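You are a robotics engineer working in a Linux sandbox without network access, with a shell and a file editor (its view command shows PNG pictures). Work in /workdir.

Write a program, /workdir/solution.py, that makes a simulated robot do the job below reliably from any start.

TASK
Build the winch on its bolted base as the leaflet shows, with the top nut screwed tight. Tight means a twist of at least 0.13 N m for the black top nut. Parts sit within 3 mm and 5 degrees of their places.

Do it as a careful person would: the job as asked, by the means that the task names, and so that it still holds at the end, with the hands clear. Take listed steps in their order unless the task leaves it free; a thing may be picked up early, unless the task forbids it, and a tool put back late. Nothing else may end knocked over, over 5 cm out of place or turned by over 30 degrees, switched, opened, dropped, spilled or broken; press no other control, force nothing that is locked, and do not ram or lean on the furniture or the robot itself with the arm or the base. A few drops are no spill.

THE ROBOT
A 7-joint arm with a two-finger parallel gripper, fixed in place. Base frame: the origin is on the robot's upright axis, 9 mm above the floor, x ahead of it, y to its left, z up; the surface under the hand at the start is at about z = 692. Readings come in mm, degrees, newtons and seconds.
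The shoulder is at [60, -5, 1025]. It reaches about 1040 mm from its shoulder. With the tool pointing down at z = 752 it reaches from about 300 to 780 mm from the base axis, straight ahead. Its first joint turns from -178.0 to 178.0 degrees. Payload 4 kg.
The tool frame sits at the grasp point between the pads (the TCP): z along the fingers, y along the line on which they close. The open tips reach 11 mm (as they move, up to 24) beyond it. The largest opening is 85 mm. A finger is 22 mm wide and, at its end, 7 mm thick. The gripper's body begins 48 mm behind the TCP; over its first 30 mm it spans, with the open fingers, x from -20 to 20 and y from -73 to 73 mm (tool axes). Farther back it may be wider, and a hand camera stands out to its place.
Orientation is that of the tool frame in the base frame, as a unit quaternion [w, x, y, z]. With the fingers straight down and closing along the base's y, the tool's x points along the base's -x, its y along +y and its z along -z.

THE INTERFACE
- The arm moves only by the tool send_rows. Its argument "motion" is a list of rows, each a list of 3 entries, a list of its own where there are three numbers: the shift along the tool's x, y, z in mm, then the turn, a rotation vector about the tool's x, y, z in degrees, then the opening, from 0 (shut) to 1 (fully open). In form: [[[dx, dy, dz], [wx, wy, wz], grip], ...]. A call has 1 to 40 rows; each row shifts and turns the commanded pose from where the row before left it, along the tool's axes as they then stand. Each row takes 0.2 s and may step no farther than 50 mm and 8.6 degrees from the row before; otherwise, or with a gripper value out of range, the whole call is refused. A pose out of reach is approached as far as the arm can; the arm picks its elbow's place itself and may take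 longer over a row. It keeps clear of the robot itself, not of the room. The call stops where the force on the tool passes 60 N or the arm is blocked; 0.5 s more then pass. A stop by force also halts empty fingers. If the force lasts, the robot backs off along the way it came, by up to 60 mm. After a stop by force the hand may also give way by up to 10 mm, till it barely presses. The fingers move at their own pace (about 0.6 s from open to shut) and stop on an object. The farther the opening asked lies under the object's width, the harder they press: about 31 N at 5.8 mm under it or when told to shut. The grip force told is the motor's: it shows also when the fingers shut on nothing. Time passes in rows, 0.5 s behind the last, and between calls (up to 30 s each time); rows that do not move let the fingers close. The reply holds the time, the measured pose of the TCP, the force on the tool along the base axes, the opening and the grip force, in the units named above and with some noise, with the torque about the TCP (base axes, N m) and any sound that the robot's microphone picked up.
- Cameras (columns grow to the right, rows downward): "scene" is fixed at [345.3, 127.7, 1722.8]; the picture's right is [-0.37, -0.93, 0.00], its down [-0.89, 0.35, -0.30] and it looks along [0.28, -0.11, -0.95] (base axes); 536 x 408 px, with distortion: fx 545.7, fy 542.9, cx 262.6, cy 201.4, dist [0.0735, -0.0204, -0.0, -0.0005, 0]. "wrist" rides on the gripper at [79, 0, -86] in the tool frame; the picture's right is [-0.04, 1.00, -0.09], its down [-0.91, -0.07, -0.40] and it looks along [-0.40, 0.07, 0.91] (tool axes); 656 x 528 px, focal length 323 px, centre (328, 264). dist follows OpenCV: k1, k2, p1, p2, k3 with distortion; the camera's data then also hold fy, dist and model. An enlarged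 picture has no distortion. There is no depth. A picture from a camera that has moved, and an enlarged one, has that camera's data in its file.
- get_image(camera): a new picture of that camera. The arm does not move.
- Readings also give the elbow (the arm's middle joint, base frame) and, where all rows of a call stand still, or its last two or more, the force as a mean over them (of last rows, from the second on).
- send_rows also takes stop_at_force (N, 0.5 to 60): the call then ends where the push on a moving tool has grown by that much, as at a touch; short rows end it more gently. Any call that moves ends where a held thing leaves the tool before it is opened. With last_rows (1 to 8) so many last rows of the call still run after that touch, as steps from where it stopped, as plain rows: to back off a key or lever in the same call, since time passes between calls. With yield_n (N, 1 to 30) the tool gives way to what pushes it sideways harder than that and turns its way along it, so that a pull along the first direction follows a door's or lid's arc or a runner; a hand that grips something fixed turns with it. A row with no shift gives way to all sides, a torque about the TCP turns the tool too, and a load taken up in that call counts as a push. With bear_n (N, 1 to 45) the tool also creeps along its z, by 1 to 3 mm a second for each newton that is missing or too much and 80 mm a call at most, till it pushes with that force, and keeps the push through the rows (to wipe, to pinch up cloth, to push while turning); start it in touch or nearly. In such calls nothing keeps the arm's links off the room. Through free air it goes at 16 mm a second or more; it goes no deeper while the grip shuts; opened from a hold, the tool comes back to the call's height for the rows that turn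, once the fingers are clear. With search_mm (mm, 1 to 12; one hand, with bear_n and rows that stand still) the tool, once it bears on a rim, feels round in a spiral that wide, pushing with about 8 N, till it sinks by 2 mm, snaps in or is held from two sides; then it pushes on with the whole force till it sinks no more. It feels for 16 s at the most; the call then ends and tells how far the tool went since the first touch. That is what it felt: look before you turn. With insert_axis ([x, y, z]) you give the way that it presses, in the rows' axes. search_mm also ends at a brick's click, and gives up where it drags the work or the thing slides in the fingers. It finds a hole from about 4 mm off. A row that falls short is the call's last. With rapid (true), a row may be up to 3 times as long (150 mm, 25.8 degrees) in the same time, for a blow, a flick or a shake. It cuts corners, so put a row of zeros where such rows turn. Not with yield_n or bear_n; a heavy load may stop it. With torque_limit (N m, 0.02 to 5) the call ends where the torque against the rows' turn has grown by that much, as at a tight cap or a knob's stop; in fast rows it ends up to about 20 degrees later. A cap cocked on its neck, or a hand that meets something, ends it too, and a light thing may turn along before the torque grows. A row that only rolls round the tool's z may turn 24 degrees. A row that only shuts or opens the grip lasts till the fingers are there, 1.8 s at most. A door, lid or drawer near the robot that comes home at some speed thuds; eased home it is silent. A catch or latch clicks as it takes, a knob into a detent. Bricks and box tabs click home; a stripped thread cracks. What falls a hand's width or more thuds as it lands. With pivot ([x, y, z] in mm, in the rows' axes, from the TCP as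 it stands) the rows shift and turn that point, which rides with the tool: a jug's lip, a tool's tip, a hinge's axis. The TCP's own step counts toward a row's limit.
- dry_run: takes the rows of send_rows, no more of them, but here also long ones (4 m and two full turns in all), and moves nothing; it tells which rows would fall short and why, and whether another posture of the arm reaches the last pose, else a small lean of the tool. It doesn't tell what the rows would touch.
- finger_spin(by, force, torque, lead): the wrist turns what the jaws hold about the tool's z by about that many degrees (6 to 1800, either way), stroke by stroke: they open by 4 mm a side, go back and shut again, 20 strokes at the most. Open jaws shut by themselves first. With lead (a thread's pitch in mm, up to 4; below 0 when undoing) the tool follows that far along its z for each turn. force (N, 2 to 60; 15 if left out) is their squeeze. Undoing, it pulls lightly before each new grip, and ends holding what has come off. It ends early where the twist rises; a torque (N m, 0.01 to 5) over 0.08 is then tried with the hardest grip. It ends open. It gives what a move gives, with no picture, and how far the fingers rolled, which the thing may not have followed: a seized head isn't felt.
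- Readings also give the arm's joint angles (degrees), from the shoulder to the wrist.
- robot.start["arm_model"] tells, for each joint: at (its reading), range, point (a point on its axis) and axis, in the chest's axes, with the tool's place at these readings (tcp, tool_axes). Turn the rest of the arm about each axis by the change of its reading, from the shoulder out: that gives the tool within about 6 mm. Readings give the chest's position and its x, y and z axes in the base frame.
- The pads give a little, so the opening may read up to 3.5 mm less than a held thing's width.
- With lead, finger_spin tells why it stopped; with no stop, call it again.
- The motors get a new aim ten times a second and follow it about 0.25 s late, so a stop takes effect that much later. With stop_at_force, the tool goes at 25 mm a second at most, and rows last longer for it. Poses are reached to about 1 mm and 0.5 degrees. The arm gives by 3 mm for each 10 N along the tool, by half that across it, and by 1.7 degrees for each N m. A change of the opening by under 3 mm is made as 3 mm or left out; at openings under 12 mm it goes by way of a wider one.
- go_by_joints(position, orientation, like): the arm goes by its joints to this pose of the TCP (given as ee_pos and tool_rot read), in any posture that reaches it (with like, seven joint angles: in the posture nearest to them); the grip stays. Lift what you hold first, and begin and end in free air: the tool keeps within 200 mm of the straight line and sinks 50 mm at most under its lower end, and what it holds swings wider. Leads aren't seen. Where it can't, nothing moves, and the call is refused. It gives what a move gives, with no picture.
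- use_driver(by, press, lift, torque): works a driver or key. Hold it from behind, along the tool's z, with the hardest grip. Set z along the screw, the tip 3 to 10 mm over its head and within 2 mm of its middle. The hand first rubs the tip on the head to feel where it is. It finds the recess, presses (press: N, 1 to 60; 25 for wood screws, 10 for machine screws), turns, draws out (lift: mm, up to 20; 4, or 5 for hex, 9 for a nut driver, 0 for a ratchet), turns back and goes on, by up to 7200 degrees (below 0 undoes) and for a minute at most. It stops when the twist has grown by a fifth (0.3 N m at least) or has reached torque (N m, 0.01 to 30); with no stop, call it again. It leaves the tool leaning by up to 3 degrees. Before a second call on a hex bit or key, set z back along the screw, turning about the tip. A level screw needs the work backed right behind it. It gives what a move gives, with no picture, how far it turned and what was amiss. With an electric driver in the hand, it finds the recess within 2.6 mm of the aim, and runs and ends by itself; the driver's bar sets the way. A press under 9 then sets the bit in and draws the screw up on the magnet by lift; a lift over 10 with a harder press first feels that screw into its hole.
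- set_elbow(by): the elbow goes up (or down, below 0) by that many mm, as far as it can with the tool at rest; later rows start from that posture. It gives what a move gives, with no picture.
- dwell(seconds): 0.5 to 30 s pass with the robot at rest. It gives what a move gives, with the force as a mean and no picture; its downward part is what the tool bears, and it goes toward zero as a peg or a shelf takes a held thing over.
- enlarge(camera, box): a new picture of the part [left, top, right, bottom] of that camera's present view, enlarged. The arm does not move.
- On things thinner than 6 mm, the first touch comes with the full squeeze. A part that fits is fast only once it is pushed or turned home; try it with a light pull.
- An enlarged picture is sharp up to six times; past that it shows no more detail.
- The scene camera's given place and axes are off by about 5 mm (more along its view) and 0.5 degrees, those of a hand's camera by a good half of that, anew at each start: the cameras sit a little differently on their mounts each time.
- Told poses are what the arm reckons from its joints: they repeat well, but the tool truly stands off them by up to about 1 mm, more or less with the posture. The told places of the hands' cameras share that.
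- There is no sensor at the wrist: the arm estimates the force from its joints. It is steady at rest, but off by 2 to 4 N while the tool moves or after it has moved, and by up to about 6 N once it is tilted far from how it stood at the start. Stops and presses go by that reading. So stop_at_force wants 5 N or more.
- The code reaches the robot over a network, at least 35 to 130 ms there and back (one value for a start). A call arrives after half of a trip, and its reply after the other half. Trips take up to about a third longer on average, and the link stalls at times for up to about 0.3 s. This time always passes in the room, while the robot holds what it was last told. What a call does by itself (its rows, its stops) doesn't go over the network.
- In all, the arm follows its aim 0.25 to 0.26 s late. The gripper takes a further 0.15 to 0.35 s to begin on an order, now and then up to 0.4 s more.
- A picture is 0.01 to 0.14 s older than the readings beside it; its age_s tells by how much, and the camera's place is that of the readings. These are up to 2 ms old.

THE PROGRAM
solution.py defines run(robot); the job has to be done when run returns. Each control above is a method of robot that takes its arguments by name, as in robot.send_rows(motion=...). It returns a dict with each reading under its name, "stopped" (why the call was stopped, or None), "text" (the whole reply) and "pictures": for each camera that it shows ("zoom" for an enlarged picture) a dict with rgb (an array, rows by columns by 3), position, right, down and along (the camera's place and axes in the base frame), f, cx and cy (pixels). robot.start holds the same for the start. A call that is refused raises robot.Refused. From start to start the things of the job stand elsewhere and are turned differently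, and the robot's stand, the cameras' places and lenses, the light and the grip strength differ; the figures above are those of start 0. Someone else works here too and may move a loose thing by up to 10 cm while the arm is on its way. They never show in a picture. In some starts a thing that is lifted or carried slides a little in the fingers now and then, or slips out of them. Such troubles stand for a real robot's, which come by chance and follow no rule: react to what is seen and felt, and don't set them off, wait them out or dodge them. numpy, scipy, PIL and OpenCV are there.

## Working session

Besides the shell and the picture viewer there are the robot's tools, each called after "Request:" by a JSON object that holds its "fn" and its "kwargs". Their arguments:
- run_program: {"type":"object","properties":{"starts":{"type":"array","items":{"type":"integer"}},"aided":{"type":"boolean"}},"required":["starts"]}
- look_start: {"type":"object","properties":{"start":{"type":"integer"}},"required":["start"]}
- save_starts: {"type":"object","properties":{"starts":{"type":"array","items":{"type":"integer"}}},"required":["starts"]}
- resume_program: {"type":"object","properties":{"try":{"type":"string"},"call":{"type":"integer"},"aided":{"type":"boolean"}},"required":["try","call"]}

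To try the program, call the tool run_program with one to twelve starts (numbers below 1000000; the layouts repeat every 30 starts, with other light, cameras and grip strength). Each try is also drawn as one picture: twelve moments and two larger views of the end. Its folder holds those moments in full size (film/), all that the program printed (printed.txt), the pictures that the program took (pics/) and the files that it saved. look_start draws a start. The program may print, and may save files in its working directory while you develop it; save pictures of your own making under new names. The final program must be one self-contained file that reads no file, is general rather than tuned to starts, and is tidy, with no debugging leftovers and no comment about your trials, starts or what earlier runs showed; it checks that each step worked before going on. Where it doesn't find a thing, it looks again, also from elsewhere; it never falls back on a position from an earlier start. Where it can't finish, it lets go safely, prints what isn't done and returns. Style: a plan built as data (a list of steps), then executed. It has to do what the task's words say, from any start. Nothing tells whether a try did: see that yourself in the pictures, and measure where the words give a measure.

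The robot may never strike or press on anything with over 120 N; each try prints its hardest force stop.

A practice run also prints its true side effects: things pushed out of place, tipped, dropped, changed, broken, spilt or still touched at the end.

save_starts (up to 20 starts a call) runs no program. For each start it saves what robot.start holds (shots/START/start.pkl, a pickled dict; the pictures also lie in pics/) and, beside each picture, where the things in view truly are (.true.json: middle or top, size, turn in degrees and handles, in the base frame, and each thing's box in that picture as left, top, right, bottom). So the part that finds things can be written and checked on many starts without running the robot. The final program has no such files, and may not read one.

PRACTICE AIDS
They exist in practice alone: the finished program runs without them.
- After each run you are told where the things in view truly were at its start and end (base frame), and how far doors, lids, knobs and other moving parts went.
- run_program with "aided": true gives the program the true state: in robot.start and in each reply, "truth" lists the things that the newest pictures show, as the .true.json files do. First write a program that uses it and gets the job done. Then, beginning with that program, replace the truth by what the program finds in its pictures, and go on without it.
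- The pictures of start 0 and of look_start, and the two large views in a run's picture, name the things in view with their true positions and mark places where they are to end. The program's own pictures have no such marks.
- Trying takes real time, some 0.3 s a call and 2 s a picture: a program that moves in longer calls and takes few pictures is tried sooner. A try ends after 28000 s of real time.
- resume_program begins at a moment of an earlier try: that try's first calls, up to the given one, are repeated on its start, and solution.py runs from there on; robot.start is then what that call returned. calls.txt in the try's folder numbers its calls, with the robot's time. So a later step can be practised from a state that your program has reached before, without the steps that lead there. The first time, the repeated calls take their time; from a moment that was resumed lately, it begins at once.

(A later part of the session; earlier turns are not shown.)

View /workdir/runs/041_start113/film.png

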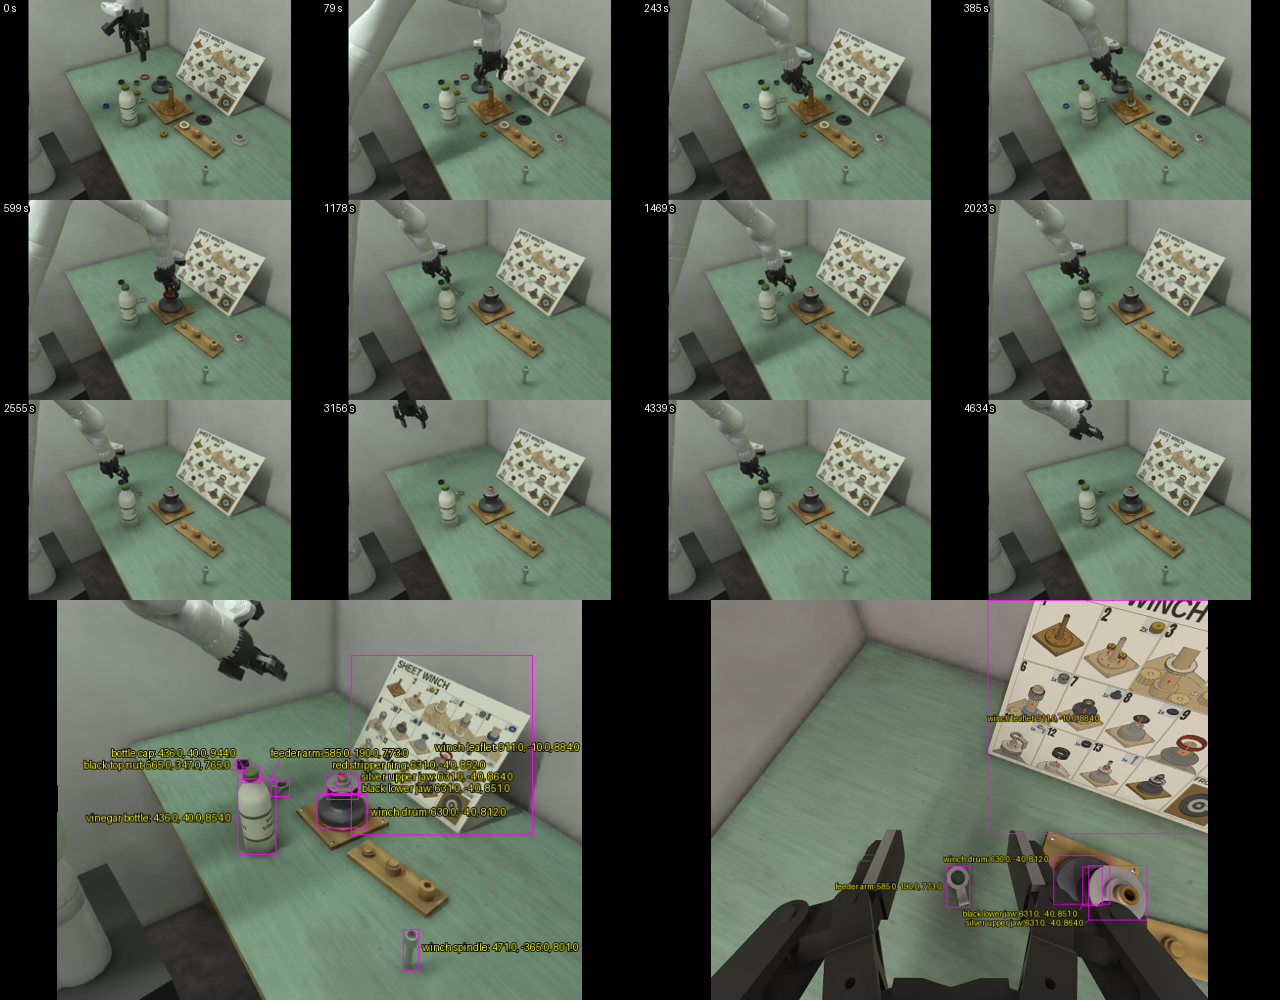

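```bash
cd /workdir; ls src/parts; wc src/parts/*; ls runs/041_start113 ; ls runs/041_start113/pics | wc -l
```

```text
00_head.py
10_hand.py
20_shapes.py
30_vision.py
35_find.py
40_arm.py
50_bench.py
60_grasp.py
70_steps.py
  106   320  2807 src/parts/00_head.py
  125   793  5602 src/parts/10_hand.py
  184  1155  9591 src/parts/20_shapes.py
  270  1654 14596 src/parts/30_vision.py
  323  2328 18642 src/parts/35_find.py
   66   282  2793 src/parts/40_arm.py
  268  1555 14096 src/parts/50_bench.py
  212  1541 11458 src/parts/60_grasp.py
  312  1700 15621 src/parts/70_steps.py
 1866 11328 95206 total
calls.txt
film
film.png
pics
printed.txt
solution.py
3618
```

```bash
cd /workdir; cat src/parts/00_head.py src/parts/10_hand.py src/parts/20_shapes.py
```

```text
"""Builds the sheet winch on its bolted base, in the order of the leaflet.

Lengths are in mm and angles in degrees. The things are found by fitting their shapes to the
edges in pictures of the hand camera, which is first calibrated on the top of the winch's post.
"""
from collections import namedtuple
from functools import cached_property, lru_cache, partial
from itertools import cycle, product, takewhile

import cv2
import numpy as np
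from scipy import ndimage
from scipy.spatial.transform import Rotation


class Trouble(Exception):
    """A step didn't work; it may be tried again."""


# ---------------------------------------------------------------- geometry

UP = np.array([0.0, 0.0, 1.0])


def turn(vector):
    return Rotation.from_rotvec(vector, degrees=True).as_matrix()


def turn_vector(matrix):
    return Rotation.from_matrix(matrix).as_rotvec(degrees=True)


def wrap(angle):
    return (angle + 180.0) % 360.0 - 180.0


def heading(vector):
    return float(np.degrees(np.arctan2(vector[1], vector[0])))


def polar(radius, angle, z=0.0):
    return np.array([radius * np.cos(np.radians(angle)), radius * np.sin(np.radians(angle)), z])


def length(vectors):
    return np.linalg.norm(vectors, axis=-1)


def unit(vectors):
    return vectors / np.maximum(length(vectors), 1e-9)[..., None]


def angle_between(a, b):
    return float(np.degrees(np.arccos(np.clip(unit(a) @ unit(b), -1, 1))))


def swing(a, b):
    """The smallest turn that takes direction a to direction b."""
    return turn(unit(np.cross(a, b)) * angle_between(a, b))


def steps(reach, step):
    """Evenly spaced values from -reach to reach, with zero among them."""
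    count = int(np.ceil(reach / step))
    return np.arange(-count, count + 1) * float(step)


def grid(*axes):
    return np.stack(np.meshgrid(*axes, indexing="ij"), -1).reshape(-1, len(axes))


def pointing_down(yaw, tilt=0.0):
    """Tool axes with the camera's side toward yaw and the fingers tipped that way by tilt."""
    return turn([0, 0, yaw]) @ np.diag([1.0, -1.0, -1.0]) @ turn([0, tilt, 0])


class Pose:
    """A place p and axes R."""

    def __init__(self, p, R=None):
        self.p = np.array(p, float)
        self.R = np.eye(3) if R is None else np.array(R, float)

    def __matmul__(self, other):
        return Pose(self.apply(other.p), self.R @ other.R)

    def apply(self, points):
        return np.asarray(points) @ self.R.T + self.p

    def inverse(self):
        return Pose(-self.R.T @ self.p, self.R.T)

    def shifted(self, by):
        return Pose(self.p + by, self.R)

    def at_height(self, z):
        return Pose([self.p[0], self.p[1], z], self.R)

    @property
    def yaw(self):
        return heading(self.R[:, 0])

    @property
    def lean(self):
        return angle_between(self.R[:, 2], UP)


# ---------------------------------------------------------------- the robot's own shape

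FULL_GAP = 85.0
PAD_HALF_WIDTH = 11.0
SHOULDER = np.array([60.0, 0.0, 1025.0])
UPPER_ARM, FOREARM, WRIST_TO_TCP = 420.8, 314.4, 309.5


def tip_reach(gap):
    """How far the finger tips stand beyond the TCP at this opening."""
    return 24.3 - 57.15 + np.sqrt(57.15 ** 2 - (gap / 2 - 5.2) ** 2)


def wedge(near, far):
    """The corners of a block between two rectangles, each given as (x0, x1, y0, y1, z)."""
    return np.array([[[[x, y, face[4]] for y in face[2:4]] for x in face[:2]] for face in (near, far)], float)


def finger_blocks(gap):
    half, tip = gap / 2, tip_reach(gap)
    knuckle = (-15, 15, half - 2, half + 32, tip - 47)
    link = (-20, 20, half * 0.75 - 2, half + 34, tip - 57)
    finger = [wedge((-11, 11, half, half + 7.5, tip), (-11, 11, half, half + 7.5, tip - 38)),
              wedge((-8, 8, half + 7, half + 13, tip - 5.5), (-8, 8, half + 7, half + 14, tip - 38)),
              wedge((-15, 15, half, half + 16, tip - 38), knuckle),
              wedge(knuckle, link),
              wedge(link, (-20, 20, 6, 72, -85))]
    palm = wedge((-15, 15, -24, 24, -48), (-15, 15, -42, 42, -85))
    return finger + [block * [1, -1, 1] for block in finger] + [palm]


BODY_BLOCKS = [wedge((-15, 15, -72, 72, -85), (-15, 15, -72, 72, -100)),
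               wedge((-38, 38, -38, 38, -100), (-44, 44, -44, 44, -310)),
               wedge((-53, -28, -18, 18, -85), (-53, -28, -18, 18, -122)),
               wedge((64, 104, -22, 22, -78), (38, 106, -22, 22, -120)),
               wedge((30, 82, -46, 46, -143), (30, 82, -46, 46, -168))]


def block_points(block, spacing):
    """Points all over the faces of a block."""
    ramps = []
    for axis in range(3):
        t = np.linspace(0, 1, int(length(np.diff(block, axis=axis)).max() / spacing) + 2)
        ramps.append(np.stack([1 - t, t], 1))
    points = np.einsum("ai,bj,ck,ijkx->abcx", *ramps, block)
    outside = np.ones(points.shape[:3], bool)
    outside[1:-1, 1:-1, 1:-1] = False
    return points[outside]


@lru_cache(maxsize=None)
def hand_points(gap, spacing=3.0):
    """Points on the hand at this opening, in the tool frame; they lie closest on the finger tips."""
    fingers = [block_points(b, spacing * (1 if b[..., 2].max() > 0 else 2.3)) for b in finger_blocks(gap)]
    return np.concatenate(fingers + [block_points(b, 10 + spacing) for b in BODY_BLOCKS])


def arm_joints(tool, margin=1.0):
    """The places of elbow and wrist with the elbow up, or None where the tool isn't in reach with that margin."""
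    wrist = tool.apply([0, 0, -WRIST_TO_TCP])
    span = length(wrist - SHOULDER)
    if not 243 + 22 * margin < span < 728 - 6 * margin or length(wrist[:2] - SHOULDER[:2]) < 175 + 25 * margin:
        return None
    along = unit(wrist - SHOULDER)
    run_out = (UPPER_ARM ** 2 - FOREARM ** 2 + span ** 2) / (2 * span)
    elbow = SHOULDER + along * run_out + unit(UP - along * along[2]) * np.sqrt(UPPER_ARM ** 2 - run_out ** 2)
    return (elbow, wrist) if angle_between(wrist - elbow, tool.R[:, 2]) < 114 - 4 * margin else None


def small_move(figures):
    return Pose(figures[:3], turn(figures[3:6]))


class Stance:
    """The hand at one reading, set right by the errors: six of the camera's mount, then one of each joint's angle."""

    def __init__(self, reading, model, errors):
        w, x, y, z = reading["tool_rot"]
        self.told = Pose(reading["ee_pos"], Rotation.from_quat([x, y, z, w]).as_matrix())
        self.gap, self.errors = reading["finger_gap"], errors
        link, self.joint_moves = Pose(reading["chest position"]), []
        for axis, point, at, angle in zip(np.array(model["axis"]), model["point"], model["at"], reading["joint angles"]):
            self.joint_moves.append([*np.radians(np.cross(link.apply(point), link.R @ axis)), *link.R @ axis])
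            link = link @ Pose(point, turn(axis * (angle - at))) @ Pose(point).inverse()

    @property
    def tool(self):
        return small_move(self.errors[6:] @ self.joint_moves) @ self.told

    def camera(self, told, more_errors=0.0):
        errors = self.errors + more_errors
        return small_move(errors[6:] @ self.joint_moves) @ told @ small_move(errors)


def azimuth(point):
    return heading(point[:2] - SHOULDER[:2])


def twist(tool):
    """The tool's yaw against the arm's direction; the last joint is mid-range at zero."""
    return wrap(tool.yaw - azimuth(tool.p))


def way_out(tool):
    """The direction nearest to straight up in which the fingers slide clear of what is between them."""
    return unit(UP - tool.R[:, 1] * tool.R[2, 1])


def way(start, end, step=40.0):
    """Poses from start to end that go round the shoulder and keep the last joint in its range."""
    sweep = wrap(azimuth(end.p) - azimuth(start.p))
    spin = sweep + twist(end) - twist(start)
    first, last = (turn([0, 0, -pose.yaw]) @ pose.R for pose in (start, end))
    tip = turn_vector(first.T @ last)
    radii = [length(pose.p[:2] - SHOULDER[:2]) for pose in (start, end)]
    rise = end.p[2] - start.p[2]
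    distance = length([np.radians(sweep) * max(radii), radii[1] - radii[0], rise])
    count = max(1, int(np.ceil(max(distance / step, (abs(spin) + length(tip)) / 7.5))))
    poses = []
    for t in np.arange(1, count + 1) / count:
        place = polar(radii[0] + t * (radii[1] - radii[0]), azimuth(start.p) + t * sweep, start.p[2] + t * rise)
        axes = turn([0, 0, start.yaw + t * spin]) @ first @ turn(t * tip)
        poses.append(Pose(place + SHOULDER * [1, 1, 0], axes))
    return poses


# ---------------------------------------------------------------- the things' shapes

class Section:
    """A flat figure within closed outlines; tells the signed distance of points from it."""
    CELL, BORDER = 0.25, 20.0

    def __init__(self, outlines):
        corners = np.concatenate(outlines)
        self.origin = corners.min(0) - self.BORDER
        self.size = ((corners.max(0) + self.BORDER - self.origin) / self.CELL).astype(int)
        inside = np.zeros(self.size[::-1], np.uint8)
        cv2.fillPoly(inside, [np.rint((line - self.origin) / self.CELL).astype(np.int32) for line in outlines], 1)
        outer, inner = (cv2.distanceTransform(side, cv2.DIST_L2, 5) for side in (1 - inside, inside))
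        self.field = (outer - inner) * self.CELL

    def distance(self, points):
        cells = np.rint((points - self.origin) / self.CELL).astype(int)
        within = np.clip(cells, 0, self.size - 1)
        return self.field[within[..., 1], within[..., 0]] + length(cells - within) * self.CELL


def circle(radius, count=48, start=0.0, end=360.0):
    angles = np.radians(np.linspace(start, end, count, endpoint=end - start < 360))
    return np.stack([np.cos(angles), np.sin(angles)], 1) * np.reshape(radius, (-1, 1))


def rectangle(x0, x1, half_width):
    return np.array([[x0, -half_width], [x1, -half_width], [x1, half_width], [x0, half_width]], float)


def raised(points, z):
    return np.column_stack([points, np.broadcast_to(z, len(points))])


class Turned:
    """A profile of (radius, height) corners, turned about an upright axis."""

    def __init__(self, *profile, at=(0.0, 0.0)):
        self.profile = np.array(profile, float)
        self.at = np.array([at[0], at[1], 0.0])
        self.section = Section([self.profile])

    def distance(self, points):
        points = points - self.at
        return self.section.distance(np.stack([length(points[..., :2]), points[..., 2]], -1))

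    def edges(self, eye):
        """Points and directions of the rims, and of the flanks' outlines as the eye sees them."""
        for radius, z in self.profile[self.profile[:, 0] > 0]:
            ring = circle(1.0, int(np.clip(radius * 4, 16, 72)))
            yield raised(ring * radius, z) + self.at, raised(ring[:, ::-1] * [-1, 1], 0.0)
        eye = eye - self.at
        for a, b in zip(self.profile, self.profile[1:]):
            if b[1] - a[1] > 10:
                grazing = (a[0] + (eye[2] - a[1]) * (b[0] - a[0]) / (b[1] - a[1])) / max(length(eye[:2]), 1e-6)
                line = np.linspace(a, b, int(length(b - a) / 3) + 2)[1:-1]
                for side in (-1, 1) if abs(grazing) < 0.9 else ():
                    axes = np.array([polar(1.0, heading(eye) + side * np.degrees(np.arccos(grazing))), UP])
                    yield line @ axes + self.at, np.tile(unit(b - a) @ axes, (len(line), 1))


class Prism:
    """A flat figure, with or without holes, between two heights."""

    def __init__(self, bottom, top, *outlines):
        self.bottom, self.top, self.outlines = bottom, top, outlines
        self.section = Section(outlines)

    def distance(self, points):
        across = self.section.distance(points[..., :2])
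        along = np.maximum(self.bottom - points[..., 2], points[..., 2] - self.top)
        return np.hypot(across.clip(0), along.clip(0)) + np.minimum(np.maximum(across, along), 0)

    def edges(self, eye):
        """Points and directions of the rims, and of the corners where they are tall or seen from the side."""
        corner_points = 12 if self.top - self.bottom > 18 else 3 if abs(unit(eye)[2]) < 0.5 else 0
        for outline in self.outlines:
            sides = np.roll(outline, -1, 0) - outline
            corners = outline[length(unit(sides) - unit(np.roll(sides, 1, 0))) > 0.5]
            for z in np.linspace(self.bottom, self.top, corner_points + 2)[1:-1]:
                yield raised(corners, z), np.tile(UP, (len(corners), 1))
            counts = np.clip(length(sides) / 1.5, 1, 30).astype(int)
            shares = np.concatenate([(np.arange(count) + 0.5) / count for count in counts])
            starts, sides = np.repeat(outline, counts, 0), np.repeat(sides, counts, 0)
            for z in (self.bottom, self.top):
                yield raised(starts + sides * shares[:, None], z), raised(unit(sides), 0.0)


def tube(bore, radius, height):
    return Turned((bore, 0), (radius, 0), (radius, height), (bore, height))


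def cog(teeth, root, tip):
    corners = [(root, -0.29), (tip, -0.13), (tip, 0.13), (root, 0.29)]
    return np.array([polar(r, (tooth + share) * 360 / teeth)[:2] for tooth in range(teeth) for r, share in corners])


# A kind of thing at its usual size; the whole set is scaled by what the base measures.
# face: radius and height of a circle on its top; colour: how that looks;
# grip: the width where it is held, and the best and the worst height for the pads' lower end.
Kind = namedtuple("Kind", "name pieces face colour grip", defaults=(None, None, None))

PLATE_TOP, DISC_TOP, POST_TOP, PIN_TOP, PIN_OFFSET = 11.0, 19.0, 116.0, 31.1, 37.2
DISC = Kind("disc", [Turned((0, PLATE_TOP), (62.7, PLATE_TOP), (62.7, 17), (60.8, DISC_TOP), (0, DISC_TOP))])
POST = Kind("post", [Turned((6.14, 33), (11.8, 33), (11.9, 114.3), (10.36, POST_TOP), (7.33, POST_TOP), (6.14, 114.45))])
PINS = [Turned((0, 17), (3.8, 17), (3.8, 30.1), (2.8, PIN_TOP), (0, PIN_TOP), at=(side * PIN_OFFSET, 0))
        for side in (-1, 1)]
CASTING = Kind("casting", [*DISC.pieces, *POST.pieces, *PINS, Turned((0, 17), (18.6, 17), (18.6, 32.2), (0, 32.2))])
BASE = Kind("base", [*CASTING.pieces, Prism(0, PLATE_TOP, rectangle(-83, 83, 83)),
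                     *(Turned((0, 17), (4.4, 19.2), (0, 21), at=polar(47.3, a)) for a in (60, 120, 240, 300))])
HOLDER = Kind("parts holder", [
    Prism(0, 11.8, rectangle(-112.3, 112.3, 34.1)),
    Turned((0, 9), (15, 9), (15, 18.3), (10.8, 18.3), (10.8, 23), (0, 23), at=(-78.6, 0)),
    Turned((0, 9), (14.5, 9), (14.5, 30), (10.8, 30), (10.8, 35.4), (0, 35.4), at=(-4.7, 0)),
    Turned((6.5, 9), (15.5, 9), (15.5, 39.5), (6.5, 39.5), at=(83.2, 0))])
LEAFLET = Kind("leaflet", [Prism(-215, 215, np.array([[0.0, 0.0], [250, 0], [150, 300]]))])

GEAR = Kind("brass gear", [Prism(0, 11.4, cog(16, 14.05, 16.7), circle(4.2, 24))], (10, 11.4), "yellow", (33.3, 2, 5))
WASHER = Kind("white thrust washer", [tube(12.3, 21.6, 3.6)], (17, 3.6), "bright", (43.2, -3.8, 2.4))
BEARING = Kind("roller bearing", [tube(12.4, 16.6, 15.3)], (14.5, 15.3), "dark", (33.2, 2, 7))
SPACER = Kind("blue spacer", [tube(12.2, 16.1, 9.2)], (14.2, 9.2), "blue", (32.2, 1.5, 3.5))
DRUM = Kind("winch drum", [Turned((56, 0), (59.8, 0), (59.8, 13.2), (56.9, 17), (28.5, 35), (29, 56.2), (17.1, 56.2),
                                  (17.1, 16), (56, 12))], (23, 56.2), "dark", (57.5, 40, 46))
LOWER_JAW = Kind("black lower jaw", [Turned((12, 0), (37.2, 0), (37.2, 2), (21.6, 4), (21.6, 12.8), (20.6, 13.8),
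                                            (12, 13.8))], (16.5, 13.8), "dark", (43.2, 6.5, 8))
RED_RING = Kind("red stripper ring", [tube(22.3, 26.5, 8.2)], (24.4, 8.2), "red", (53, 2, 4))
UPPER_JAW = Kind("silver upper jaw", [Turned((12, 0), (37.3, 0), (37.3, 2.5), (36.2, 4.3), (19.7, 4.3), (19.4, 11.2),
                                             (12, 11.3))], (16, 11.3), "bright", (39, 5.8, 7))
FEEDER = Kind("feeder arm", [
    Prism(0, 7, np.vstack([circle(19.5, 56, 25.5, 334.5), [[44.5, -8.4], [44.5, 8.4]]]), circle(12.1)),
    Prism(-19.3, 1, rectangle(40.5, 44.5, 8.4))], (16, 7), "bright", (39, 1.2, 3))
FEEDER_LEG = Kind("feeder arm's leg", FEEDER.pieces[1:])
FLANGE_WIDTH = 74.5  # of either jaw
BAR_MIDDLE, BAR_WIDTH = 34.0, 16.8  # of the feeder arm's bar
FEEDER_MIDDLE, FEEDER_LENGTH = 12.5, 64.0
NUT = Kind("black top nut", [tube(12.9, 18.3, 12.2)], (15.6, 12.2), "dark", (36.6, 3, 6))
SPINDLE = Kind("winch spindle", [Turned((0, 0), (5.8, 0), (5.8, 58.5), (10.8, 58.5), (10.8, 76.2), (9.8, 77.2),
                                        (0, 77.2))], (8.5, 77.2), "bright", (21.6, 67, 54))


class Thing:
    """A thing of some kind at its pose and at the scale of this winch, with the width where it is to be held."""

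    def __init__(self, kind, pose, scale, width=None):
        self.kind, self.pose, self.scale = kind, pose, np.array(scale, float)
        self.width = width or kind.grip and kind.grip[0] * scale[0]

    def at(self, pose):
        return Thing(self.kind, pose, self.scale, self.width)

    def held_across(self, width):
        return Thing(self.kind, self.pose, self.scale, width * self.scale[0])

    def place(self, points):
        return self.pose.apply(np.asarray(points) * self.scale)

    def own(self, points):
        return self.pose.inverse().apply(points) / self.scale

    def distance(self, points):
        points = self.own(points)
        return np.min([piece.distance(points) for piece in self.kind.pieces], 0) * self.scale.min()

    def edges(self, eye):
        """The edges' points and directions in the thing's own frame."""
        lines = [line for piece in self.kind.pieces for line in piece.edges(self.own(eye))]
        return [np.concatenate(half) for half in zip(*lines)]

    @cached_property
    def outline(self):
        return self.place(self.edges(self.place([1000, 0, 0]))[0])

    @cached_property
    def bounds(self):
        return self.outline.min(0), self.outline.max(0)

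    @property
    def top(self):
        return self.place([0, 0, self.kind.face[1]])

    def face(self, above=0.5):
        return self.place(raised(circle(self.kind.face[0], 24), self.kind.face[1] + above))
```

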